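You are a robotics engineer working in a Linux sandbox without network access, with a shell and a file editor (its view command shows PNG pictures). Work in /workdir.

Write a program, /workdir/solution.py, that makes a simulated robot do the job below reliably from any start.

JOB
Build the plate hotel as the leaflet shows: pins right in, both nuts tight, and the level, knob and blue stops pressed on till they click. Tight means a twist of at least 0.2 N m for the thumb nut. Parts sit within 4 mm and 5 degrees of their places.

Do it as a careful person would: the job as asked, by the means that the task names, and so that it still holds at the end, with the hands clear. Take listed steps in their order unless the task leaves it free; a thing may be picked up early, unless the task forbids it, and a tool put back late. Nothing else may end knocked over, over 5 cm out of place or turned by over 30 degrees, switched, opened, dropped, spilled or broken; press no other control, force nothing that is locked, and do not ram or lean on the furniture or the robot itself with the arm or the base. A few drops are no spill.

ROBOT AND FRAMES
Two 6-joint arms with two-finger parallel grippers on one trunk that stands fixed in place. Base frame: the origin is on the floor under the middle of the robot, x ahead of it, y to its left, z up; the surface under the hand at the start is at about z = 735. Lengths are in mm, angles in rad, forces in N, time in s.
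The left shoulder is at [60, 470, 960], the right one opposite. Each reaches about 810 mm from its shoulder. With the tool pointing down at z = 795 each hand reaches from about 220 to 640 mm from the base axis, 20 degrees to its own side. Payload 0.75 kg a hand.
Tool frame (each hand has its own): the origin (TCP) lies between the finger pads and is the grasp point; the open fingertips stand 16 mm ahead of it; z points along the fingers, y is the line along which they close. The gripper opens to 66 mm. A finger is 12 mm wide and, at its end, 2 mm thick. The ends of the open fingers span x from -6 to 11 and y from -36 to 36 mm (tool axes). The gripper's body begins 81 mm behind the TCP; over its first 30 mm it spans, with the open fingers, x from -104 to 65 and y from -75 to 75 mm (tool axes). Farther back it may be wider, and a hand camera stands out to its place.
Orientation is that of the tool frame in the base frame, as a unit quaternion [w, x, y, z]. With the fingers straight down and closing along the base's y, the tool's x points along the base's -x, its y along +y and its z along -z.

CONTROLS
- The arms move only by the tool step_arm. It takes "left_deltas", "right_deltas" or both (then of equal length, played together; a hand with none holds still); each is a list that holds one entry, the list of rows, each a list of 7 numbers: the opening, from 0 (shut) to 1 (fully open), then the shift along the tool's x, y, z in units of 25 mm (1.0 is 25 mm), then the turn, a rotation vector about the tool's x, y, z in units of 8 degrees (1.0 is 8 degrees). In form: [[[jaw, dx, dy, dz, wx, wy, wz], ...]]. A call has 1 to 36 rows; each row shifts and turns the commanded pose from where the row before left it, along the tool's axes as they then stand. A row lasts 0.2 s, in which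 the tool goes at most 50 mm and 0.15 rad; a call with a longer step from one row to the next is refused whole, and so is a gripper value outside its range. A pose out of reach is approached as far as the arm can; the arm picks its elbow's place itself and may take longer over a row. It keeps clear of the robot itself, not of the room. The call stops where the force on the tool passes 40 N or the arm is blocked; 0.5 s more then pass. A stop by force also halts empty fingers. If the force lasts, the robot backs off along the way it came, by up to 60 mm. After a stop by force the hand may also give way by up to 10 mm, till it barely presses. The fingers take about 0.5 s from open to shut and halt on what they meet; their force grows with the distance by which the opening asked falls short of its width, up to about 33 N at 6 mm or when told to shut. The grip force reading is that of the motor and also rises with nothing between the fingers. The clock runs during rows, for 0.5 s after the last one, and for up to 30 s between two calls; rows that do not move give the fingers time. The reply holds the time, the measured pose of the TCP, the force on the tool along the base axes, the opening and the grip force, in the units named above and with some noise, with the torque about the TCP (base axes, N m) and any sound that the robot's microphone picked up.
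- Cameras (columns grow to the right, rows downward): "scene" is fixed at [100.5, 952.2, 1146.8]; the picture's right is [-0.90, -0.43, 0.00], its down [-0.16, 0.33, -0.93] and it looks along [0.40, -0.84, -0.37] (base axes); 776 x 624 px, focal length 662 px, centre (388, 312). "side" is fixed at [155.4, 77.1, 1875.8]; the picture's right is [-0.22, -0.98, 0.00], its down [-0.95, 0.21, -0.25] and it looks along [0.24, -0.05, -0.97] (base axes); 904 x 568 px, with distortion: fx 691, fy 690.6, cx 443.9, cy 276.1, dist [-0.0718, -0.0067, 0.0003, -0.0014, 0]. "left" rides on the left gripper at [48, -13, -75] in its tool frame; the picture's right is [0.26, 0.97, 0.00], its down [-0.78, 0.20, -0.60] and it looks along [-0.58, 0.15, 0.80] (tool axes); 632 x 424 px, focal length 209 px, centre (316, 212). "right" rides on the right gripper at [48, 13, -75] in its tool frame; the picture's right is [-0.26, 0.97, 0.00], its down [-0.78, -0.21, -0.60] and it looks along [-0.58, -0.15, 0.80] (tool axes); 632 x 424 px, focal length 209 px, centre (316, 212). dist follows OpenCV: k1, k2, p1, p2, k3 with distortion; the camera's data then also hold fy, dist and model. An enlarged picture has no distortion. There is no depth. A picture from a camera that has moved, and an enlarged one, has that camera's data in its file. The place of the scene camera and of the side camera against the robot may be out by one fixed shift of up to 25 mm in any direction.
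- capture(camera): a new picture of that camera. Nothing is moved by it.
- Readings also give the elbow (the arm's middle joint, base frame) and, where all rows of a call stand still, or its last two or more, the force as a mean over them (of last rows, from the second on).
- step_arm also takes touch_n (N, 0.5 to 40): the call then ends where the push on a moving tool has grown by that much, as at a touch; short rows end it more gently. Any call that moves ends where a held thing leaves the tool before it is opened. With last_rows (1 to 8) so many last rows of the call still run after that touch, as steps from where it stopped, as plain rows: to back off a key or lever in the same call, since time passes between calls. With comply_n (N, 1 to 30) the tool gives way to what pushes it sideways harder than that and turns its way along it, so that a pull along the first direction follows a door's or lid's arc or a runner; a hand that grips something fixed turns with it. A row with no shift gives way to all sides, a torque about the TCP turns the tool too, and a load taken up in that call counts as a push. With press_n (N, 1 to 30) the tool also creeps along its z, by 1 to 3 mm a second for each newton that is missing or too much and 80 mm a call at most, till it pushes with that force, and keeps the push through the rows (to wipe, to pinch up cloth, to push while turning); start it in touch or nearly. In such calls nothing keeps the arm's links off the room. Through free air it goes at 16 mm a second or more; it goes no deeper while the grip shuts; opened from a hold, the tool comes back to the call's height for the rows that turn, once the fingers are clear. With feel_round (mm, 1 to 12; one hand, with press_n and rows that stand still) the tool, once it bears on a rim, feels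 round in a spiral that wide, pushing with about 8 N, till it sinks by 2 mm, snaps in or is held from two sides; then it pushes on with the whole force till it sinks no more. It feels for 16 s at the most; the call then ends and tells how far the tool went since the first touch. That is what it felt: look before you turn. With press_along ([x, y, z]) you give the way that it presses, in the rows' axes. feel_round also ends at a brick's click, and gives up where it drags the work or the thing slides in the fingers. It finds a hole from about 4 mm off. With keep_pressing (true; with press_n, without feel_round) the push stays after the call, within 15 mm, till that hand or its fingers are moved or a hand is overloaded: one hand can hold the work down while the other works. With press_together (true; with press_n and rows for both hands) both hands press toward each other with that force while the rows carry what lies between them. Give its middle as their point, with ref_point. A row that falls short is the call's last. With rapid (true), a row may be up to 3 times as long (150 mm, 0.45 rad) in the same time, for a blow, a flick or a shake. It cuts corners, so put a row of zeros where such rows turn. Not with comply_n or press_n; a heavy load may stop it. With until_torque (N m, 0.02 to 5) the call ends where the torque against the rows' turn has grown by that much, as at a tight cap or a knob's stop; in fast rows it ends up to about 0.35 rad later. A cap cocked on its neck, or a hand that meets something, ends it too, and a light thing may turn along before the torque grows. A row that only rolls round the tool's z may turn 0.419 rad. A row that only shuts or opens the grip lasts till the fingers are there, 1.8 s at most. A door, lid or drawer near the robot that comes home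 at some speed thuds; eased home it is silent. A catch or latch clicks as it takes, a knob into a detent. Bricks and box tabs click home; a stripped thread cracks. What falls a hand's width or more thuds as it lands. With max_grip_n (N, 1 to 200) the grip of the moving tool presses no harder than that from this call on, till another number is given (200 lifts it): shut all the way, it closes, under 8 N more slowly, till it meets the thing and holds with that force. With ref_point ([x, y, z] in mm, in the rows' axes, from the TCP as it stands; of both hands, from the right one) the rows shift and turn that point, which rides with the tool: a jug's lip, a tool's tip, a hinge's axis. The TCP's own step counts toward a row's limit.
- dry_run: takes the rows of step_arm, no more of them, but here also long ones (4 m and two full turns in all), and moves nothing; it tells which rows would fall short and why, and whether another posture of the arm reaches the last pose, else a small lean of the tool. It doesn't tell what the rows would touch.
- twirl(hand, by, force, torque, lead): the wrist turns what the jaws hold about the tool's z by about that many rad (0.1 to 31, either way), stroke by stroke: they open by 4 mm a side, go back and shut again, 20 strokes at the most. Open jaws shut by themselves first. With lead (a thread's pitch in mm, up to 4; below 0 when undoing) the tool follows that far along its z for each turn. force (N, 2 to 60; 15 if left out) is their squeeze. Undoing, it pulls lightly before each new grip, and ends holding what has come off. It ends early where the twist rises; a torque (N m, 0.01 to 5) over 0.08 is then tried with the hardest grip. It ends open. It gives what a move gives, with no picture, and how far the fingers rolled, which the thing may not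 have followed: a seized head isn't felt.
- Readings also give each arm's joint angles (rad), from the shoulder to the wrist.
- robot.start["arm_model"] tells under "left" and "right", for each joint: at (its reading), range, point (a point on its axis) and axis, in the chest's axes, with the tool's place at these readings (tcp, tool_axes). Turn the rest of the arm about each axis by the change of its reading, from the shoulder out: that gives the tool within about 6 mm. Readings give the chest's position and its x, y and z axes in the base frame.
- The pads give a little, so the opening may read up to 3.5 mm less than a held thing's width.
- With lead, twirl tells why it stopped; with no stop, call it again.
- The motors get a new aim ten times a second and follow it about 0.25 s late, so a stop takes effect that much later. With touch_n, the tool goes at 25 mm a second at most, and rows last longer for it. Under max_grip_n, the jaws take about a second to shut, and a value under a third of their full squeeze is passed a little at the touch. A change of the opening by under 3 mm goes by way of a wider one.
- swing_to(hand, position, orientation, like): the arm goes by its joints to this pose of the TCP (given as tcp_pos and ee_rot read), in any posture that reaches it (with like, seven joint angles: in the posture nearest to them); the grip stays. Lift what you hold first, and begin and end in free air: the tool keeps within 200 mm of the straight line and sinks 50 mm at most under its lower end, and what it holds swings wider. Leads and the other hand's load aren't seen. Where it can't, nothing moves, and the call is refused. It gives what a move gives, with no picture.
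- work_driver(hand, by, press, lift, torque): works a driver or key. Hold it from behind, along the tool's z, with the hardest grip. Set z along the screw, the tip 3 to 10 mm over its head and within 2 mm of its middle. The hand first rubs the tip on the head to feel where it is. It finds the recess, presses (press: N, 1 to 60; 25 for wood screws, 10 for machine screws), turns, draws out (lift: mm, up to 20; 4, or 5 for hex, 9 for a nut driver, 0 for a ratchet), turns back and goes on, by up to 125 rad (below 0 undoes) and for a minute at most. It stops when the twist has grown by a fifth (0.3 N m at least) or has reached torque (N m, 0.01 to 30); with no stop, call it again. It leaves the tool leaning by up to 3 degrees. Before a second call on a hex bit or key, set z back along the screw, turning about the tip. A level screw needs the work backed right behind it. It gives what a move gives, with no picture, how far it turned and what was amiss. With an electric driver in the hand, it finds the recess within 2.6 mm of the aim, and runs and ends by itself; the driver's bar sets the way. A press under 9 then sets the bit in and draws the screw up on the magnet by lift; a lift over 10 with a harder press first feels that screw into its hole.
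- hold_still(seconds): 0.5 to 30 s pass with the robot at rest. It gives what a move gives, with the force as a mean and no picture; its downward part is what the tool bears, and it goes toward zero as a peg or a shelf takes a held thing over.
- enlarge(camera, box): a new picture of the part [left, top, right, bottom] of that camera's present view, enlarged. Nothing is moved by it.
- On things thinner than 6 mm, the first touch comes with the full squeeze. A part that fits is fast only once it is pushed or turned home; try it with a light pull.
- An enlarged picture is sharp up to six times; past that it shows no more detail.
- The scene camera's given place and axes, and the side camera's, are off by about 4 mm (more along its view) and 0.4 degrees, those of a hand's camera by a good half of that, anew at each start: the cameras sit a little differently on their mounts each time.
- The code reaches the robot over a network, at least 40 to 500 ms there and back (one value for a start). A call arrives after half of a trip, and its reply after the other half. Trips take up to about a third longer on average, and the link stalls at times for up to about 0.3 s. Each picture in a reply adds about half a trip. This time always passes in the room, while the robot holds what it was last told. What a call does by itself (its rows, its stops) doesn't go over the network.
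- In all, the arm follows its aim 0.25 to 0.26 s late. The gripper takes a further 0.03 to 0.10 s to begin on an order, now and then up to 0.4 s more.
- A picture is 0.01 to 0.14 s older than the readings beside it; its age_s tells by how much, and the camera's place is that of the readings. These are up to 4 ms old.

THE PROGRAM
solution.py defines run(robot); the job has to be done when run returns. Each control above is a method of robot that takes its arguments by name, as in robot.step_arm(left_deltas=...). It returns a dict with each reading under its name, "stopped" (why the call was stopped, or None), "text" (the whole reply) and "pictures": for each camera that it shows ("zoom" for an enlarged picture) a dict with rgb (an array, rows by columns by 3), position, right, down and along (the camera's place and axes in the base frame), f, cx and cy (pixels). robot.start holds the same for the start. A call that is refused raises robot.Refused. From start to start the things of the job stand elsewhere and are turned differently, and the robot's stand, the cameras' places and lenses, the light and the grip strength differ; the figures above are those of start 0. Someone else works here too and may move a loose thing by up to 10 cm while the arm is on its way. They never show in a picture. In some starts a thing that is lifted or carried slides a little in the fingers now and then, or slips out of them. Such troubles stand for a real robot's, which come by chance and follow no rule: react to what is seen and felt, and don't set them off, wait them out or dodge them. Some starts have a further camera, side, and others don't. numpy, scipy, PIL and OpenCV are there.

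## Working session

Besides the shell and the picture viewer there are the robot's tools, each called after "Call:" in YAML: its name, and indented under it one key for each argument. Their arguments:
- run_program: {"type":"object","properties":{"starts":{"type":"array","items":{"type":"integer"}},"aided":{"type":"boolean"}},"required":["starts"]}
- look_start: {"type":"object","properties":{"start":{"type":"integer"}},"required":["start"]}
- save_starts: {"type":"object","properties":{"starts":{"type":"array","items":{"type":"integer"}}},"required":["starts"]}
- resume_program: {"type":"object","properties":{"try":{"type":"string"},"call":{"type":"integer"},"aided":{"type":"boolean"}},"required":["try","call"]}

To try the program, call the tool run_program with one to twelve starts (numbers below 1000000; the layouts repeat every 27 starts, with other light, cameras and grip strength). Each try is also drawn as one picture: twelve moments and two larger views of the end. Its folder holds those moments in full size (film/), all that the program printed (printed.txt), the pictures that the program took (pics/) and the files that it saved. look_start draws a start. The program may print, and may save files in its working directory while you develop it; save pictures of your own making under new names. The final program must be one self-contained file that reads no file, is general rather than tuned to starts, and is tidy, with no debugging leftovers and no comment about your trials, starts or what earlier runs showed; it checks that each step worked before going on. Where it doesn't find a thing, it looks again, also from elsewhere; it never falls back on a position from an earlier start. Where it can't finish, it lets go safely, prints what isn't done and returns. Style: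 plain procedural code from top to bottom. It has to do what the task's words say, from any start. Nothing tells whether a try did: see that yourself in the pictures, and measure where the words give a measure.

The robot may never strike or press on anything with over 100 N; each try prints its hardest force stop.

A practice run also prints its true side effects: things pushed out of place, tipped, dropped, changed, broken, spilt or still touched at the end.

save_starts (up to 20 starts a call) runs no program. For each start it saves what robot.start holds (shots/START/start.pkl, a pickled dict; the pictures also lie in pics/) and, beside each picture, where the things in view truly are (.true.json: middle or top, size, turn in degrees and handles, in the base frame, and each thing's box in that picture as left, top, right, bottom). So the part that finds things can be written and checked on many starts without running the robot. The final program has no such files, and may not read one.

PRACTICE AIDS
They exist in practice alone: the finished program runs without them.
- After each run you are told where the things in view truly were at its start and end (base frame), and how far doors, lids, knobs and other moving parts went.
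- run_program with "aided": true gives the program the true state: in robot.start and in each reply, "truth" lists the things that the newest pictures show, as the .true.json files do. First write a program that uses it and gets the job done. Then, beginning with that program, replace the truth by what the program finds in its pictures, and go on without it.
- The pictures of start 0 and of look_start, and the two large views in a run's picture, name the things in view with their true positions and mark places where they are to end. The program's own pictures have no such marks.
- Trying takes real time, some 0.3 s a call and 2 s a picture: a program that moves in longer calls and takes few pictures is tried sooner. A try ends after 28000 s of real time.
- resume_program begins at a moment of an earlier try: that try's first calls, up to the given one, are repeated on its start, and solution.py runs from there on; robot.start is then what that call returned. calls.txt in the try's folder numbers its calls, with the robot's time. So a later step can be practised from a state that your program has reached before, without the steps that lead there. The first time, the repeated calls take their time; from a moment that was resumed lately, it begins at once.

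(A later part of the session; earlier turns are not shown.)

View /workdir/v/a.png

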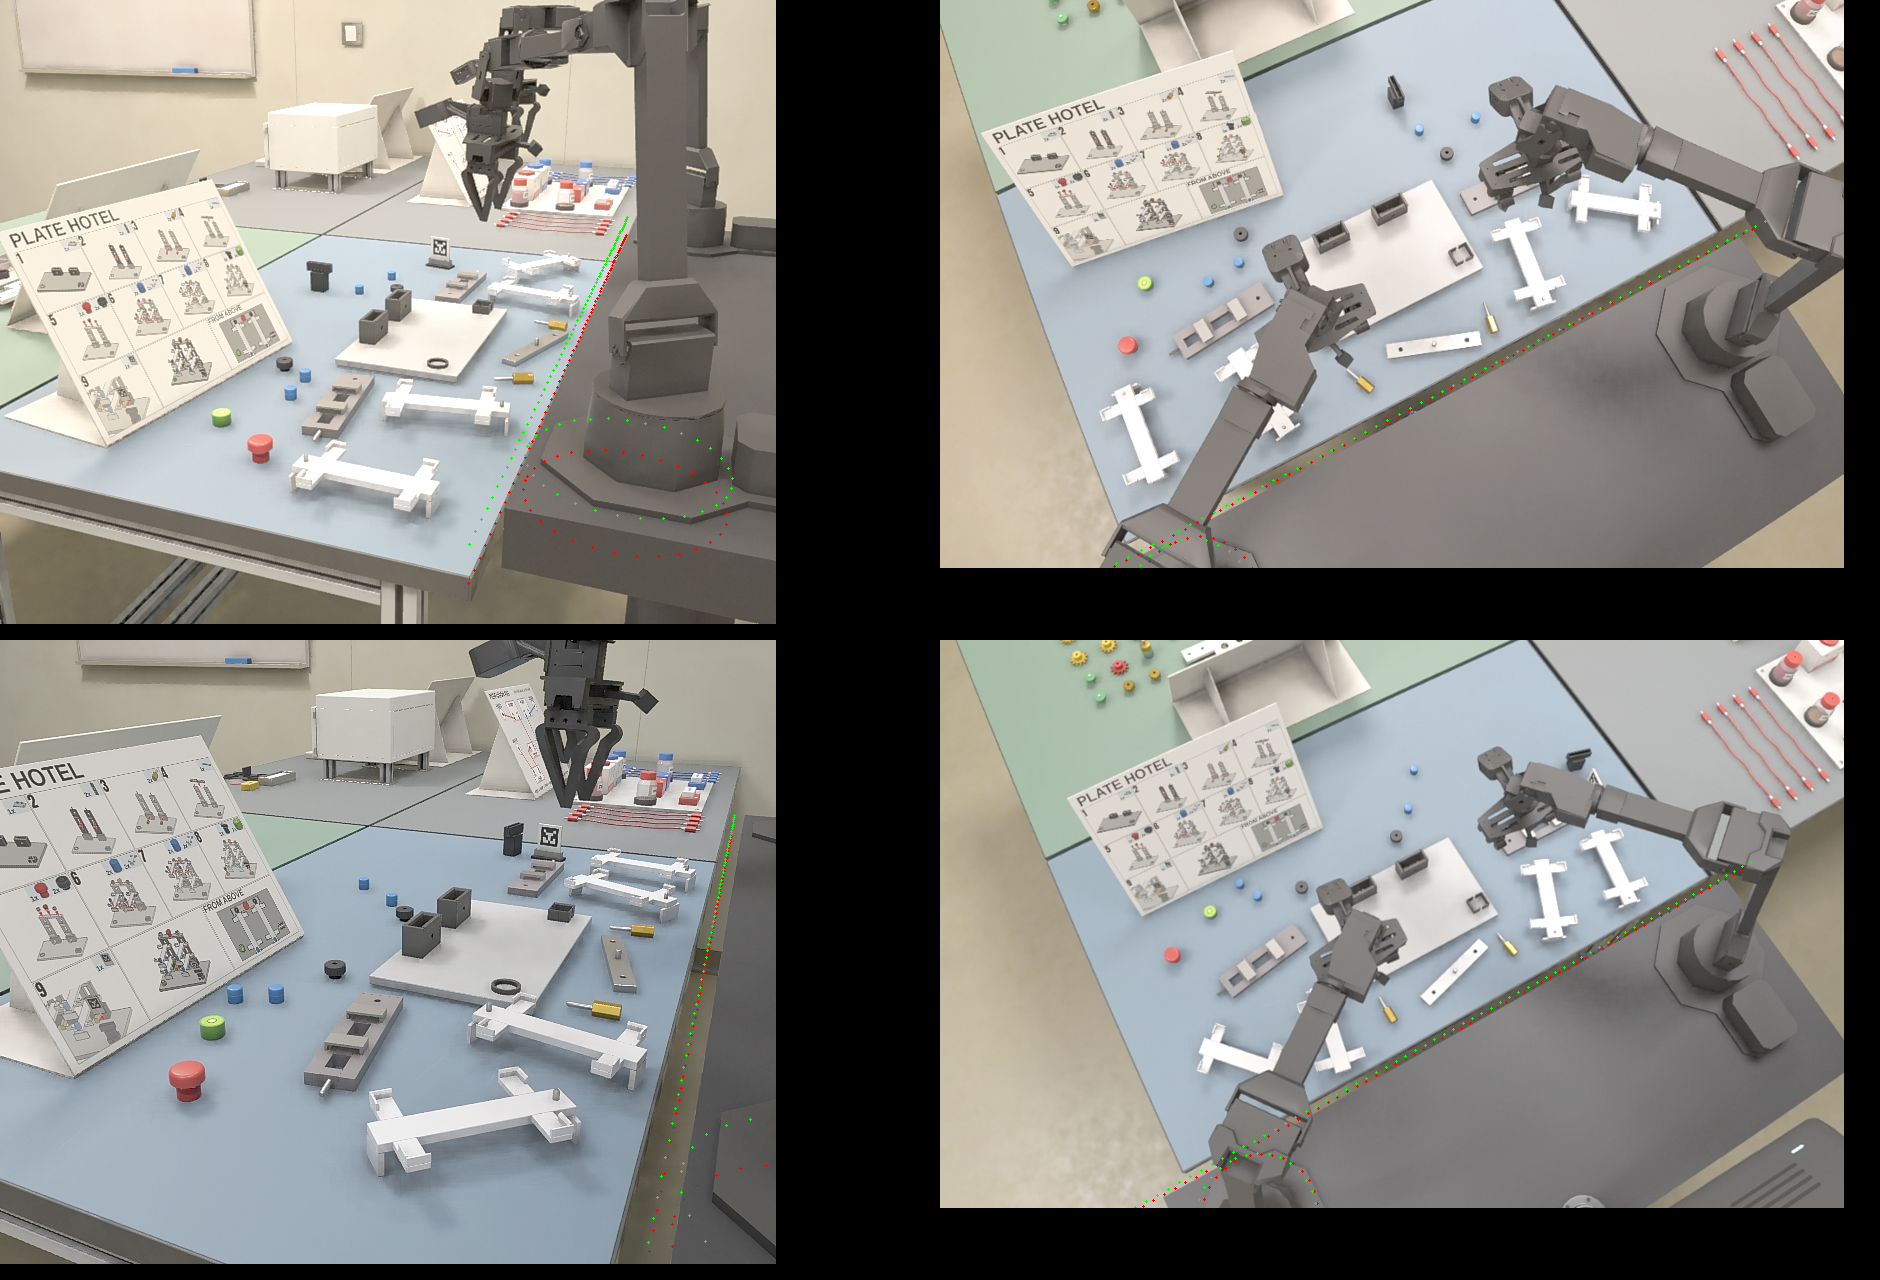

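```bash
cd /workdir && ls && ls src dev runs && wc -l src/* dev/* && cat src/a_base.py src/b_shape.py
```

```text
dev
pics
runs
shots
solution.py
src
start0
v
dev:
dims.py
draw.py
err3.pkl
errfit.py
geo1.py
geo2.py
geo3.py
kin0.py
models0.py
mont.py
obs_hand.pkl
obs_static.pkl
ortho.py
top.py
views3.pkl

runs:
001_start0
004_start3
005_start2
005_start3
006_start3
006_start4
006_start5
006_start6
007_start3
008_start3
009_start3
010_start3
011_start3

src:
a_base.py
b_shape.py
d_fit.py
       82 src/a_base.py
      133 src/b_shape.py
      138 src/d_fit.py
       49 dev/dims.py
       11 dev/draw.py
       80 dev/err3.pkl
       24 dev/errfit.py
       38 dev/geo1.py
       37 dev/geo2.py
       27 dev/geo3.py
       65 dev/kin0.py
       71 dev/models0.py
       11 dev/mont.py
    19141 dev/obs_hand.pkl
    10931 dev/obs_static.pkl
       22 dev/ortho.py
       19 dev/top.py
   171654 dev/views3.pkl
   202533 total
"""Builds the plate hotel.

The hand cameras fit edge models of the parts to their pictures. Every grip and
every fit is planned against a model of the room, steered by those pictures and
checked before the next one begins. Lengths are in mm, angles in rad.
"""
import itertools
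from types import SimpleNamespace as Record

import cv2
import numpy as np
from numpy import cos, pi, radians, sin
from numpy.linalg import inv, norm
from scipy.spatial import ConvexHull
from scipy.spatial.transform import Rotation

cv2.setNumThreads(1)
EX, EY, EZ = np.eye(3)


# ---------------------------------------------------------------- poses

def rot_x(a):
    return np.array([[1, 0, 0], [0, cos(a), -sin(a)], [0, sin(a), cos(a)]])


def rot_y(a):
    return np.array([[cos(a), 0, sin(a)], [0, 1, 0], [-sin(a), 0, cos(a)]])


def rot_z(a):
    return np.array([[cos(a), -sin(a), 0], [sin(a), cos(a), 0], [0, 0, 1]])


def turn(vector):
    return cv2.Rodrigues(np.array(vector, float))[0]


def turn_vector(R):
    return Rotation.from_matrix(R[:3, :3]).as_rotvec()


def pose(R=np.eye(3), p=(0, 0, 0)):
    T = np.eye(4)
    T[:3, :3] = R
    T[:3, 3] = p
    return T


def shift(x, y=None, z=None):
    return pose(p=x if y is None else (x, y, z))


def twist_pose(d):
    return pose(turn(d[3:]), d[:3])


def twist_of(T):
    return np.r_[T[:3, 3], turn_vector(T)]


def apply(T, points):
    return np.asarray(points, float) @ T[:3, :3].T + T[:3, 3]


def blend(A, B, t):
    return pose(A[:3, :3] @ turn(t * turn_vector(A[:3, :3].T @ B[:3, :3])),
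                A[:3, 3] + t * (B[:3, 3] - A[:3, 3]))


def unit(v):
    return v / np.maximum(norm(v, axis=-1, keepdims=True), 1e-12)


def wrap(a):
    return (a + pi) % (2 * pi) - pi


def yaw_of(T):
    return np.arctan2(T[1, 0], T[0, 0])


# ---------------------------------------------------------------- shapes
# A shape is a set of convex solids. Its edge samples are rows of
# [point, tangent, normal of one face, normal of the other, solid, smooth].

def axis_frame(axis):
    """Maps (u, v, along) to x, y, z for a solid drawn out along x, y or z."""
    return {"x": np.array([EY, EZ, EX]), "y": np.array([EX, EZ, EY]), "z": np.eye(3)}[axis]


def hull(corners, step=2.5):
    """The convex solid with these corners."""
    corners = np.array(corners, float)
    skin = ConvexHull(corners)
    planes, rows = skin.equations * [1, 1, 1, -1], []
    for i, k in itertools.product(range(len(planes)), range(3)):
        j = skin.neighbors[i, k]
        n1, n2 = planes[i, :3], planes[j, :3]
        if i < j and n1 @ n2 < 0.9999:
            a, b = corners[np.delete(skin.simplices[i], k)]
            count = int(round(norm(b - a) / step - 0.3))
            rows += [np.r_[a + (b - a) * (m + 0.5) / count, unit(b - a), n1, n2, 0, n1 @ n2 > 0.9]
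                     for m in range(count)]
    return Record(planes=np.unique(planes.round(5), axis=0), samples=np.array(rows).reshape(-1, 14),
                  cones=[], corners=corners)


def prism(axis, outline, lo, hi, step=2.5):
    """A convex outline drawn out from lo to hi along the axis."""
    return hull(np.array([(*p, h) for p in outline for h in (lo, hi)]) @ axis_frame(axis), step)


def box(x0, x1, y0, y1, z0, z1, step=2.5):
    x0, x1, y0, y1 = min(x0, x1), max(x0, x1), min(y0, y1), max(y0, y1)
    return prism("z", [(x0, y0), (x1, y0), (x1, y1), (x0, y1)], z0, z1, step)


def circle_samples(F, centre, r, h, n1, n2, smooth, step=1.5):
    a = np.linspace(0, 2 * pi, max(12, int(2 * pi * r / step)), endpoint=False)
    out = np.c_[cos(a), sin(a), 0 * a]
    return np.c_[(out * r + [*centre, h]) @ F, np.c_[-sin(a), cos(a), 0 * a] @ F,
                 (out * n1[0] + EZ * n1[1]) @ F, (out * n2[0] + EZ * n2[1]) @ F,
                 0 * a, smooth + 0 * a]


def lathe(axis, centre, profile):
    """A convex round solid; the profile lists (radius, height) from bottom to top."""
    F, P = axis_frame(axis), np.array(profile, float)
    side = np.diff(P, axis=0)
    normals = np.vstack([[0, -1], unit(np.c_[side[:, 1], -side[:, 0]]), [0, 1]])
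    samples = [circle_samples(F, centre, *P[i], normals[i], normals[i + 1],
                              normals[i] @ normals[i + 1] > 0.6) for i in range(len(P))]
    a = np.arange(8) * pi / 4
    ring = np.c_[cos(a), sin(a)] * P[:, 0].max() + centre
    solid = prism(axis, ring, P[0, 1], P[-1, 1], step=1e3)
    solid.samples = np.vstack(samples)
    solid.cones = [(F, np.array([*centre, 0.0]), P[i], P[i + 1], normals[i + 1])
                   for i in range(len(side)) if norm(side[i]) > 2]
    return solid


def rounded(r, lo, hi, below, above):
    """The profile of a cylinder whose rims are rounded by these radii."""
    arc = radians([15, 45, 75])
    bottom = [(r - below * (1 - sin(a)), lo + below * (1 - cos(a))) for a in [0, *arc[1:2], pi / 2]]
    top = [(r - above * (1 - cos(a)), hi - above * (1 - sin(a))) for a in [0, *arc[1:2], pi / 2]]
    return (bottom if below else [(r, lo)]) + (top if above else [(r, hi)])


def hole(axis, centre, r, h, facing):
    """The rim of a hole in a face that looks along (+1) or against (-1) the axis."""
    samples = circle_samples(axis_frame(axis), centre, r, h, (0, facing), (0, facing), 0)
    return Record(planes=None, samples=samples, cones=[])


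def make_shape(items):
    solids = [s for s in items if s.planes is not None]
    samples, cones = [], []
    for i, item in enumerate(solids + [s for s in items if s.planes is None]):
        samples.append(item.samples + np.eye(14)[12] * i)
        cones += [(i, *c) for c in item.cones]
    shape = Record(planes=np.vstack([s.planes for s in solids]), cones=cones,
                   first=np.cumsum([0] + [len(s.planes) for s in solids[:-1]]),
                   corners=[s.corners for s in solids])
    shape.lo, shape.hi = np.vstack(shape.corners).min(0), np.vstack(shape.corners).max(0)
    S = np.vstack(samples)
    point, n1, n2 = S[:, :3], S[:, 6:9], S[:, 9:12]
    past1, past2 = [depth_outside(shape, point + 0.4 * (a - b)) < 0 for a, b in ((n1, n2), (n2, n1))]
    outside = depth_outside(shape, point + 0.4 * (n1 + n2)) > 0
    seam = ((n1 * n2).sum(1) < 0.6) & outside & (past1 != past2)
    shape.all_samples = S
    shape.kept = (outside | (past1 != past2)) & ~seam
    shape.samples = S[shape.kept]
    return shape


def depth_outside(shape, points):
    """About how far the points lie outside the shape (negative inside)."""
    height = points @ shape.planes[:, :3].T - shape.planes[:, 3]
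    return np.maximum.reduceat(height, shape.first, axis=1).min(1)


def sight_blocked(shape, eye, points, grow=-0.2):
    """For each point and solid, whether the solid stands between the eye and the point."""
    N = shape.planes[:, :3].astype(np.float32)
    room = (shape.planes[:, 3] + grow - N @ eye).astype(np.float32)
    rate = (points - eye).astype(np.float32) @ N.T
    t = room / np.where(np.abs(rate) < 1e-6, 1e-6, rate)
    enter = np.maximum.reduceat(np.where(rate <= -1e-6, t, 0), shape.first, axis=1)
    leave = np.minimum.reduceat(np.where(rate > -1e-6, t, 1), shape.first, axis=1)
    return enter < np.minimum(leave, 1)


def facing_edges(shape, eye):
    """The edge samples that face the eye (shape frame); the last column marks outlines."""
    S = shape.samples
    view = unit(eye - S[:, :3])
    f1, f2 = (S[:, 6:9] * view).sum(1), (S[:, 9:12] * view).sum(1)
    outline = np.minimum(f1, f2) < 0
    keep = (np.maximum(f1, f2) > 0.02) & (outline | (S[:, 13] == 0))
    rows = [np.c_[S[:, :13], outline][keep]]
    for i, F, centre, a, b, n in shape.cones:
        e = F @ eye - centre
        c = (n @ a - n[1] * e[2]) / max(n[0] * np.hypot(e[0], e[1]), 1e-9)
        if abs(c) < 1:
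            count = int(norm(b - a) / 1.5)
            along = a + (b - a) * (np.arange(count)[:, None] + 0.5) / count
            for angle in np.arctan2(e[1], e[0]) + np.arccos(c) * np.array([1, -1]):
                B = np.array([[cos(angle), sin(angle), 0], EZ])
                rest = np.r_[unit(b - a) @ B @ F, n @ B @ F, n @ B @ F, i, 1]
                rows.append(np.c_[(along @ B + centre) @ F, np.tile(rest, (count, 1))])
    return np.vstack(rows)
```

```bash
cd /workdir && cat src/d_fit.py dev/kin0.py
```

```text
# ---------------------------------------------------------------- fitting shapes to pictures
# Poses here are in the camera's frame: x right, y down, z along the view.

def make_picture(raw):
    rgb = np.asarray(raw["rgb"])[..., :3]
    tone = np.log(cv2.GaussianBlur(rgb.astype(np.float32), (0, 0), 0.7) + 25)
    return Record(rgb=rgb, tone=tone, f=float(raw["f"]), size=np.array(rgb.shape[1::-1]),
                  centre=np.array([raw["cx"], raw["cy"]]) - 0.5,
                  pose=pose(Rotation.from_matrix(np.array([raw["right"], raw["down"], raw["along"]]).T)
                            .as_matrix(), raw["position"]))


def project(picture, points):
    return points[..., :2] / np.maximum(points[..., 2:], 1e-3) * picture.f + picture.centre


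def in_picture(picture, points, margin=4):
    uv = project(picture, points)
    return (points[..., 2] > 20) & (uv > margin).all(-1) & (uv < picture.size - 1 - margin).all(-1)


def read_pixels(image, uv):
    flat = uv.reshape(len(uv), -1, 2).astype(np.float32)
    found = cv2.remap(image, flat, None, cv2.INTER_LINEAR, borderMode=cv2.BORDER_REPLICATE)
    return found.reshape(uv.shape[:-1] + image.shape[2:])


def unhidden(points, blockers):
    """Which camera-frame points no blocker (shape, pose, margin) hides."""
    free = np.ones(len(points), bool)
    for shape, T, margin in blockers:
        back = inv(T)
        eye, local = back[:3, 3], apply(back, points)
        rate = np.where(np.abs(local - eye) < 1e-6, 1e-6, local - eye)
        t = np.sort([(shape.lo - 2 * margin - eye) / rate, (shape.hi + 2 * margin - eye) / rate], axis=0)
        near = free & (np.maximum(t[0].max(1), 0) < np.minimum(t[1].min(1), 1))
        if near.any():
            free[near] = ~sight_blocked(shape, eye, local[near], margin).any(1)
    return free


def edges_in_view(pictures, bodies, T, blockers, spacing=3.5):
    """The visible edge samples of bodies [(shape, pose in T's frame)].

    Rows of [point, tangent, outline, index of the sharpest picture of it, index of the body].
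    """
    rows = []
    for i, (shape, B) in enumerate(bodies):
        eye = inv(T @ B)[:3, 3]
        S = facing_edges(shape, eye)
        X = apply(T @ B, S[:, :3])
        which, scale = np.full(len(S), -1), np.zeros(len(S))
        for k in np.argsort([p.f for p in pictures]):
            seen = in_picture(pictures[k], X)
            which[seen], scale[seen] = k, pictures[k].f / X[seen, 2]
        keep = np.arange(len(S)) * 0.618034 % 1 < 2 * scale / spacing
        if keep.any():
            S, X, which = S[keep], X[keep], which[keep]
            own = sight_blocked(shape, eye, S[:, :3])
            keep = ~(own & (S[:, 12:13] != np.arange(own.shape[1]))).any(1)
            others = [(s, T @ C, -0.2) for j, (s, C) in enumerate(bodies) if j != i]
            keep[keep] = unhidden(X[keep], list(blockers) + others)
            rows.append(np.c_[apply(B, S[:, :3]), S[:, 3:6] @ B[:3, :3].T, S[:, 13], which,
                              np.full(len(S), i)][keep])
    return np.vstack(rows + [np.zeros((0, 9))])


def edge_geometry(picture, S, T):
    """Pixel, normal and the normal's rate of change with a twist of T, for each sample."""
    X, D = apply(T, S[:, :3]), S[:, 3:6] @ T[:3, :3].T
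    tangent = D[:, :2] - X[:, :2] * D[:, 2:] / X[:, 2:]
    usable = norm(tangent, axis=1) > 0.25
    normal = unit(tangent) @ [[0, 1], [-1, 0]]
    slope = np.c_[normal, -(normal * X[:, :2]).sum(1) / X[:, 2]] * picture.f / X[:, 2:] @ T[:3, :3]
    return project(picture, X), normal, np.c_[slope, np.cross(S[:, :3], slope)], usable


def edge_peaks(picture, uv, normal, reach):
    """Where along each normal the picture has an edge, and how distinct it is (0 to 1)."""
    across = np.arange(-reach - 2, reach + 3.0)
    tangent = normal @ [[0, 1], [-1, 0]]
    grid = (uv[:, None, None] + across[None, :, None, None] * normal[:, None, None]
            + np.array([-1.5, 0, 1.5])[None, None, :, None] * tangent[:, None, None])
    tone = read_pixels(picture.tone, grid)
    mean = tone.mean(2)
    step = norm(mean[:, 2:] - mean[:, :-2], axis=2) / 2
    skew = norm(tone[:, 1:-1, 2] - tone[:, 1:-1, 0], axis=2) / 3
    left, mid, right = step[:, :-2], step[:, 1:-1], step[:, 2:]
    peak = (mid >= left) & (mid > right) & (skew[:, 1:-1] < 0.5 * mid + 0.004)
    offset = across[2:-2] + 0.5 * (left - right) / np.minimum(left - 2 * mid + right, -1e-6) * peak
    strength = np.maximum(mid - 0.015, 0)
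    return offset, peak * strength / (strength + 0.06)


def edge_equations(pictures, S, T, width):
    """Soft matches of the samples to picture edges about width pixels off."""
    J, miss, weight = np.zeros((len(S), 6)), np.zeros(len(S)), np.zeros(len(S))
    usable = np.zeros(len(S), bool)
    for k, picture in enumerate(pictures):
        mine = S[:, 7] == k
        if mine.any():
            uv, normal, J[mine], usable[mine] = edge_geometry(picture, S[mine], T)
            offset, strength = edge_peaks(picture, uv, normal, int(2.5 * width + 1))
            belief = strength * np.exp(-0.5 * (offset / width) ** 2)
            total = belief.sum(1)
            miss[mine] = (belief * offset).sum(1) / (total + 1e-9)
            weight[mine] = total / (total + 0.25) * usable[mine]
    return J, miss, weight, usable


def fit_pose(pictures, bodies, T, spread, blockers=(), widths=(6, 4, 3, 2, 1.4, 1), prior=None):
    """Moves T so that the bodies' edges meet those in the pictures.

    spread gives the prior's deviations for a twist of T (or its covariance). Returns the
    pose, its covariance, the share of the outline that was matched and the sample count.
    """
    prior = T if prior is None else prior
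    spread = np.asarray(spread, float)
    belief = inv(spread if spread.ndim == 2 else np.diag(spread ** 2))
    result = Record(pose=T, cov=inv(belief), match=0.0, count=0, score=0.0)
    for stage, width in enumerate(widths):
        if stage % 2 == 0:
            S = edges_in_view(pictures, bodies, T, blockers)
            if len(S) < 8:
                return result
        for _ in range(3):
            J, miss, weight, usable = edge_equations(pictures, S, T, width)
            w = weight / (1.5 * max(width, 1)) ** 2
            info = (J.T * w) @ J + belief
            step = np.linalg.solve(info, J.T @ (w * miss) - belief @ twist_of(inv(prior) @ T))
            T = T @ twist_pose(step)
            if np.abs(J @ step).mean() < 0.05 * width:
                break
    outline = usable & (S[:, 6] > 0)
    return Record(pose=T, cov=inv(info), count=int(outline.sum()), score=float(weight.sum()),
                  match=float((weight[outline] > 0.4).mean()) if outline.any() else 0.0)


import numpy as np, pickle, time
from scipy.spatial.transform import Rotation
SIGN={'left':-1.,'right':1.}
def rot(v): return Rotation.from_rotvec(v).as_matrix()
def Rz(a): c,s=np.cos(a),np.sin(a); return np.array([[c,-s,0],[s,c,0],[0,0,1.]])
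def Ry(a): c,s=np.cos(a),np.sin(a); return np.array([[c,0,s],[0,1,0],[-s,0,c]])
def Rx(a): c,s=np.cos(a),np.sin(a); return np.array([[1,0,0],[0,c,-s],[0,s,c]])
def pose(R=np.eye(3),p=(0,0,0)):
    T=np.eye(4);T[:3,:3]=R;T[:3,3]=p;return T
L1,L2,L3,BEND=305.85,300.,199.75,0.19596
def sh(h): return np.array([60,-470*SIGN[h],960.])
def fk(h,q):
    s=SIGN[h];A=Rz(s*q[0]);a=q[1]+BEND;b=q[1]+q[2]
    w=sh(h)+A@[L1*np.sin(a)+L2*np.sin(b),0,L1*np.cos(a)+L2*np.cos(b)]
    R=A@Ry(b)@Rz(s*q[3])@Ry(q[4])@Rz(s*q[5])
    return pose(R,w+L3*R[:,2])
def ik(h,T,flip=False):
    s=SIGN[h];w=T[:3,3]-L3*T[:3,2]-sh(h)
    hd=np.arctan2(w[1],w[0]);r=np.hypot(w[0],w[1]);d=np.linalg.norm(w)
    c=(d*d-L1*L1-L2*L2)/(2*L1*L2)
    if abs(c)>1: return None
    e=np.arccos(c);a=np.arctan2(r,w[2])-np.arctan2(L2*np.sin(e),L1+L2*c)
    M=(Rz(hd)@Ry(a+e)).T@T[:3,:3]
    k=-1 if flip else 1
    return np.array([s*hd,a-BEND,e+BEND,s*np.arctan2(k*M[1,2],k*M[0,2]),k*np.arccos(np.clip(M[2,2],-1,1)),s*np.arctan2(k*M[2,1],-k*M[2,0])])
def jac(h,q):
    T=fk(h,q);J=np.zeros((6,6))
    for j in range(6):
        d=np.zeros(6);d[j]=1e-5;U=fk(h,q+d)
        J[:3,j]=(U[:3,3]-T[:3,3])/1e-5;J[3:,j]=Rotation.from_matrix(U[:3,:3]@T[:3,:3].T).as_rotvec()/1e-5
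    return J
def Tof(r,h):
    q=r[h+'_ee_rot'];return pose(Rotation.from_quat([q[1],q[2],q[3],q[0]]).as_matrix(),r[h+'_tcp_pos'])
def qof(r,h): return np.array(r[h+'_joint angles'])[[0,1,3,4,5,6]]
def row(A,B,jaw):
    D=np.linalg.inv(A)@B
    return [jaw,*(D[:3,3]/25),*(Rotation.from_matrix(D[:3,:3]).as_rotvec()/np.radians(8))]
def quat(T):
    q=Rotation.from_matrix(T[:3,:3]).as_quat();return [q[3],q[0],q[1],q[2]]
class Arm:
    def __init__(s,robot,h): s.r=robot;s.h=h;s.jaw=1;s.log=[]
    def swing(s,q):
        T=fk(s.h,q);r=s.r.swing_to(hand=s.h,position=T[:3,3].tolist(),orientation=quat(T),like=np.insert(q,2,0).tolist());s.qc=np.array(q);return s.rec(r)
    def rec(s,r):
        s.last=r;s.log.append((s.qc.copy(),{k:v for k,v in r.items() if k not in('pictures',)}));return r
    def play(s,qs,**kw):
        for i in range(0,len(qs),36):
            rows=[]
            for q in qs[i:i+36]:
                rows.append(row(fk(s.h,s.qc),fk(s.h,q),s.jaw));s.qc=np.array(q)
            r=s.rec(s.r.step_arm(**{s.h+'_deltas':[np.array(rows).tolist()]},**kw))
            if r['stopped']: print('stopped',r['stopped'])
        return r
    def to(s,q,still=0,**kw):
        n=1
        while True:
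            qs=[s.qc+(q-s.qc)*k/n for k in range(n+1)]
            rows=np.array([row(fk(s.h,a),fk(s.h,b),1) for a,b in zip(qs,qs[1:])])
            if np.linalg.norm(rows[:,1:4],axis=1).max()<1.6 and np.linalg.norm(rows[:,4:],axis=1).max()<1.0: break
            n+=1
        return s.play(qs[1:]+[q]*still,**kw)
def aim(cam_target,dist,tilt,azim,roll=0):
    """tool pose pointing down, leaning by tilt toward azim"""
    R=Rz(azim)@Ry(np.pi-tilt)@Rz(roll)
    return pose(R,np.array(cam_target)-dist*R[:,2])
```

```bash
cd /workdir && cat dev/models0.py dev/draw.py dev/mont.py dev/geo1.py
```

```text
def m_foot(d):
    it=[box(-165,165,-100,100,0,d.ph,4)]
    for sx in(-60,60):
        a,b,c=d.sw,d.sd,d.ch;y=d.sy;ia,ib=d.iw,d.idp
        for s in(-1,1):
            it.append(prism('y',[(sx+s*a,d.ph),(sx+s*a,d.sh),(sx+s*(ia+c),d.sh),(sx+s*ia,d.sh-d.cz),(sx+s*ia,d.ph)],y-b,y+b))
            it.append(prism('x',[(y+s*b,d.ph),(y+s*b,d.sh),(y+s*(ib+c),d.sh),(y+s*ib,d.sh-d.cz),(y+s*ib,d.ph)],sx-ia,sx+ia))
            it.append(hole('y',(sx,d.hz),d.hr,y+s*b,s))
    it.append(lathe('z',(d.rx,d.ry),[(d.ro,d.ph),(d.ro,d.rh)]))
    it.append(hole('z',(d.rx,d.ry),d.ri,d.rh,1))
    for s in(-1,1):
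        it.append(box(d.px+s*d.pw,d.px+s*(d.pw-d.pt),d.py-d.pd,d.py+d.pd,d.ph,d.pz))
        for t in(-1,1):
            it.append(box(d.px+s*(d.pw-d.pt),d.px+s*d.pg,d.py+t*d.pd,d.py+t*(d.pd-d.pt),d.ph,d.pz))
    return it
D_foot=dict(ph=14,sw=31.5,sd=13.5,ch=2,cz=3,sy=76,iw=25.5,idp=7.5,sh=54,hz=34,hr=3.7,rx=-136,ry=-60,ro=17,ri=13.5,rh=20,px=138,py=-59,pw=17.5,pd=15.5,pt=3,pz=30,pg=3.5)
def m_upright(d):
    t=d.t;w=d.w
    it=[box(-w,w,-t,t,0,d.w1),box(-w,-d.ww,-t,t,d.w1,d.L),box(d.ww,w,-t,t,d.w1,d.L),box(-d.ww,d.ww,-t,t,d.w2,d.w3),box(-d.ww,d.ww,-t,t,d.w4,d.L)]
    it.append(lathe('z',(0,0),[(d.sr,d.L),(d.sr,d.top-1.5),(d.sr-1,d.top)]))
    for z in(d.p1,d.p2):
        it.append(box(-d.pw,d.pw,-d.py,-d.pi,z-d.pl,z))
        for s in(-1,1): it.append(box(s*d.pw,s*d.px,-d.pi,-t,z-d.pl,z))
    for s in(-1,1): it.append(hole('y',(0,d.hz),d.hr,s*t,s))
    return it
D_upright=dict(t=7,w=25,w1=76,w2=116,w3=146,w4=172,ww=9,L=185,top=208,sr=3,p1=71,p2=141,pl=20,pw=20,px=16.5,py=16,pi=13,hz=20,hr=3.7)
def m_nest(d):
    it=[box(-d.w,d.w,-85.5,85.5,d.z0,d.z1),box(-d.lw,d.lw,-85.5,d.ly,0,d.lz),box(-d.tw,d.tw,d.ty,d.tb,0,d.z0)]
    for a,b,o in((d.a0,d.a1,1),(d.b1,d.b0,-1)):
        for s in(-1,1):
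            it.append(box(s*d.w,s*d.W,a,b,d.c0,d.c1))
            it.append(box(s*(d.W-d.wt),s*d.W,a,b,d.c1,d.c2))
            it.append(box(s*d.wx,s*(d.W-d.wt),a,a+o*d.wt,d.c1,d.c2))
    it.append(lathe('z',(0,d.py),[(d.pr,d.z1),(d.pr,d.pz-2),(d.pr-1,d.pz)]))
    return it
D_nest=dict(w=15,z0=22,z1=30,lw=24,ly=-81.5,lz=22,tw=15,ty=80.5,tb=85.4,a0=-62.5,a1=-43.5,b0=54,b1=73,W=47,c0=25,c1=29.6,c2=37,wt=3,wx=28,py=-74,pr=3,pz=40)
def m_bar(d):
    return [box(-85,85,-d.w,d.w,0,d.h),lathe('z',(0,0),[(d.pr,d.h),(d.pr,d.pz-2),(d.pr-1,d.pz)])]+[hole('z',(s*d.hx,0),d.hr,d.h,1) for s in(-1,1)]
D_bar=dict(w=13,h=10,pr=4,pz=22,hx=60,hr=4.2)
def m_pin(d):
    a=np.arange(6)*pi/3
    return [prism('y',np.c_[cos(a),sin(a)]*d.R,-d.h,0,1.5),lathe('y',(0,0),[(d.r,0),(d.r,d.L-2),(d.r-1.2,d.L)])]
D_pin=dict(R=9.2,h=30,r=3,L=29)
def m_post(d):
    it=[box(-d.bw,d.bw,-d.bd,d.bd,0,d.bz,1.5)]
    for s in(-1,1):
        it.append(box(-d.w,d.w,s*d.d,s*d.sd,d.bz,d.z,1.5));it.append(box(s*d.w,s*d.sw,-d.sd,d.sd,d.bz,d.z,1.5))
    return it
D_post=dict(bw=14,bd=12,bz=41,w=26.5,d=5.5,sd=3.5,sw=24.5,z=58)
def m_target(d):
    it=[box(-d.w,d.w,-d.t,d.t,6,66,1.5),box(-d.bw,d.bw,-d.bd,d.bd,0,d.bz,1.5),box(-d.hw,d.hw,-d.hd,d.hd,d.bz,d.hz,1.5)]
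    return it
D_target=dict(w=23,t=2,bw=30,bd=15,bz=5,hw=26.5,hd=5.5,hz=18)
def m_nut(d): return [lathe('z',(0,0),[(d.r0,0),(d.r0,d.z0)]),lathe('z',(0,0),[(d.r,d.z0),(d.r,d.z-1),(d.r-1,d.z)]),hole('z',(0,0),d.hr,d.z,1)]
D_nut=dict(r0=7.5,z0=7,r=12.7,z=18,hr=3)
def m_stop(d): return [lathe('z',(0,0),rounded(d.r,0,d.z,1,d.e))]
D_stop=dict(r=9,z=18,e=2)
def m_knob(d): return [lathe('z',(0,0),[(d.r0,0),(d.r0,d.z0)]),lathe('z',(0,0),rounded(d.r,d.z0,d.z,d.e0,d.e))]
D_knob=dict(r0=10.5,z0=14.5,r=15.5,z=27,e0=1,e=3)
def m_level(d): return [lathe('z',(0,0),rounded(d.r,0,d.z,1,d.e)),hole('z',(0,0),d.hr,d.z,1)]
D_level=dict(r=12.7,z=18,e=1,hr=4.6)

def m_fingers(d):
    it=[]
    for s in(1,-1):
        inner=lambda z:d.y0+(16-z)*d.sl/100
        sec=lambda z,x0,x1,y:[(x,s*(33+yy),z) for x in(x0,x1) for yy in(inner(z),y)]
        knee=sec(-39.5,d.b1,d.f1,d.t1)
        it+=[hull(sec(d.zt,d.b0,d.f0,d.t0)+knee,1.),hull(knee+sec(-47,d.b2,d.f2,d.t2)+sec(-53,d.b3,d.f3,d.t2)+sec(-59,d.b4,d.f4,d.t2),3.),box(d.b5,d.f5,s*(33+d.y5),s*(33+d.t5),-78,-59,1.)]
    return it
D_fingers=dict(zt=16,y0=.7,sl=9.6,b0=-2,f0=7,t0=2.6,b1=-22,f1=19.3,t1=24.5,b2=-25,f2=24.8,t2=27,b3=-26,f3=26,b4=-21,f4=20,b5=-19,f5=18,y5=8,t5=27)
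def draw(pictures,groups,k=0,s=2,gamma=0.7):
    p=pictures[k]
    im=cv2.resize((255*(p.rgb/255.)**gamma).astype(np.uint8),None,fx=s,fy=s,interpolation=cv2.INTER_CUBIC)
    for g in groups:
        bodies,T=g[:2];bl=g[2] if len(g)>2 else ()
        S=edges_in_view([p],bodies,T,bl)
        if not len(S): continue
        J,miss,w,us=edge_equations([p],S,T,1)
        uv=(project(p,apply(T,S[:,:3]))+0.5)*s-0.5
        for u,ww in zip(uv,w): cv2.circle(im,(int(u[0]*8),int(u[1]*8)),8,(0,255,0) if ww>0.4 else (255,0,0),-1,cv2.LINE_AA,3)
    return im
import numpy as np,cv2
def mont(ims,name,cols=3,w=632,gamma=1.0,labels=None):
    T=[]
    for k,im in enumerate(ims):
        if gamma!=1: im=(255*(im/255.)**gamma).astype(np.uint8)
        h=int(im.shape[0]*w/im.shape[1]);im=cv2.resize(np.ascontiguousarray(im),(w,h),interpolation=cv2.INTER_AREA)
        if labels: cv2.putText(im,str(labels[k]),(4,16),0,0.5,(255,255,0),1)
        T.append(im)
    h=max(t.shape[0] for t in T);W=np.zeros((h*((len(T)+cols-1)//cols),w*cols,3),np.uint8)
    for k,t in enumerate(T): W[(k//cols)*h:(k//cols)*h+t.shape[0],(k%cols)*w:(k%cols+1)*w]=t
    cv2.imwrite(name,W[...,::-1])
import sys,pickle,time; sys.path.insert(0,'dev')
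for f in['src/a_base.py','src/b_shape.py','src/d_fit.py','dev/models0.py','dev/draw.py']: exec(open(f).read())
from mont import mont
names={'hotel foot':'foot','slotted upright':'upright','locking pin':'pin','plate nest':'nest','tie bar':'bar','target post':'post','camera target':'target','thumb nut':'nut','plate stop':'stop'}
SH={n:make_shape(globals()['m_'+n](Record(**globals()['D_'+n]))) for n in list(names.values())+['knob','level']}
def Tw(t):
    n=names[t['name']];c=t['centre'];R=rot_z(radians(t['yaw']))
    if n=='upright': return pose(R@rot_x(-pi/2),[c[0],c[1],742])@shift(0,0,-104)
    if n=='pin': return pose(R,[c[0],c[1],743])@shift(0,-1.5,0)
    return pose(R,[c[0],c[1],735])
def coarse(p,bodies,T,R=60):
    S=edges_in_view([p],bodies,T,());uv,n,J,us=edge_geometry(p,S,T)
    gx=cv2.Sobel(p.tone,-1,1,0);gy=cv2.Sobel(p.tone,-1,0,1)
    best=None;o=np.arange(-R,R+1,2);O=np.stack(np.meshgrid(o,o),-1).reshape(-1,2)
    i=np.random.RandomState(0).permutation(len(S))[:250];uv=uv[i];n=n[i]
    G=uv[None]+O[:,None]
    a=norm(read_pixels(gx,G)*n[None,:,0:1]+read_pixels(gy,G)*n[None,:,1:2],axis=2)/8
    b=norm(read_pixels(gx,G)*n[None,:,1:2]-read_pixels(gy,G)*n[None,:,0:1],axis=2)/8
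    a=np.maximum(a-b,0)
    sc=(a/(a+0.06)).mean(1);d=O[sc.argmax()]
    return shift(*(d*T[2,3]/p.f),0)@T
if __name__=='__main__':
  OBS=[];ims=[];lab=[]
  for s in(3,2):
    o=pickle.load(open(f'runs/005_start{s}/z.pkl','rb'));corr={}
    for i,(cam,nm,t,raw) in enumerate(o):
        if t is None: continue
        n=names[nm];p=make_picture(raw);B=[(SH[n],np.eye(4))]
        T=inv(p.pose)@shift(corr.get(cam,np.zeros(3)))@Tw(t)
        t0=time.time()
        T=coarse(p,B,T,70 if n=='foot' else 40)
        r=fit_pose([p],B,T,[8,8,8,.02,.02,.02])
        if n=='foot': corr[cam]=(p.pose@r.pose)[:3,3]-Tw(t)[:3,3];print(corr)
        print(s,i,cam,n,round(r.match,2),r.count,round(time.time()-t0,2))
        if r.match>0.45: OBS.append((n,raw,r.pose))
        if (s,i) in[(3,15),(3,16),(3,19),(3,17),(2,24),(2,25)]: ims.append(draw([p],[(B,r.pose)],s=1));lab.append((s,i))
  pickle.dump(OBS,open('dev/obs_static.pkl','wb'))
  mont(ims,'v/a.png',cols=3,w=776,labels=lab)
```

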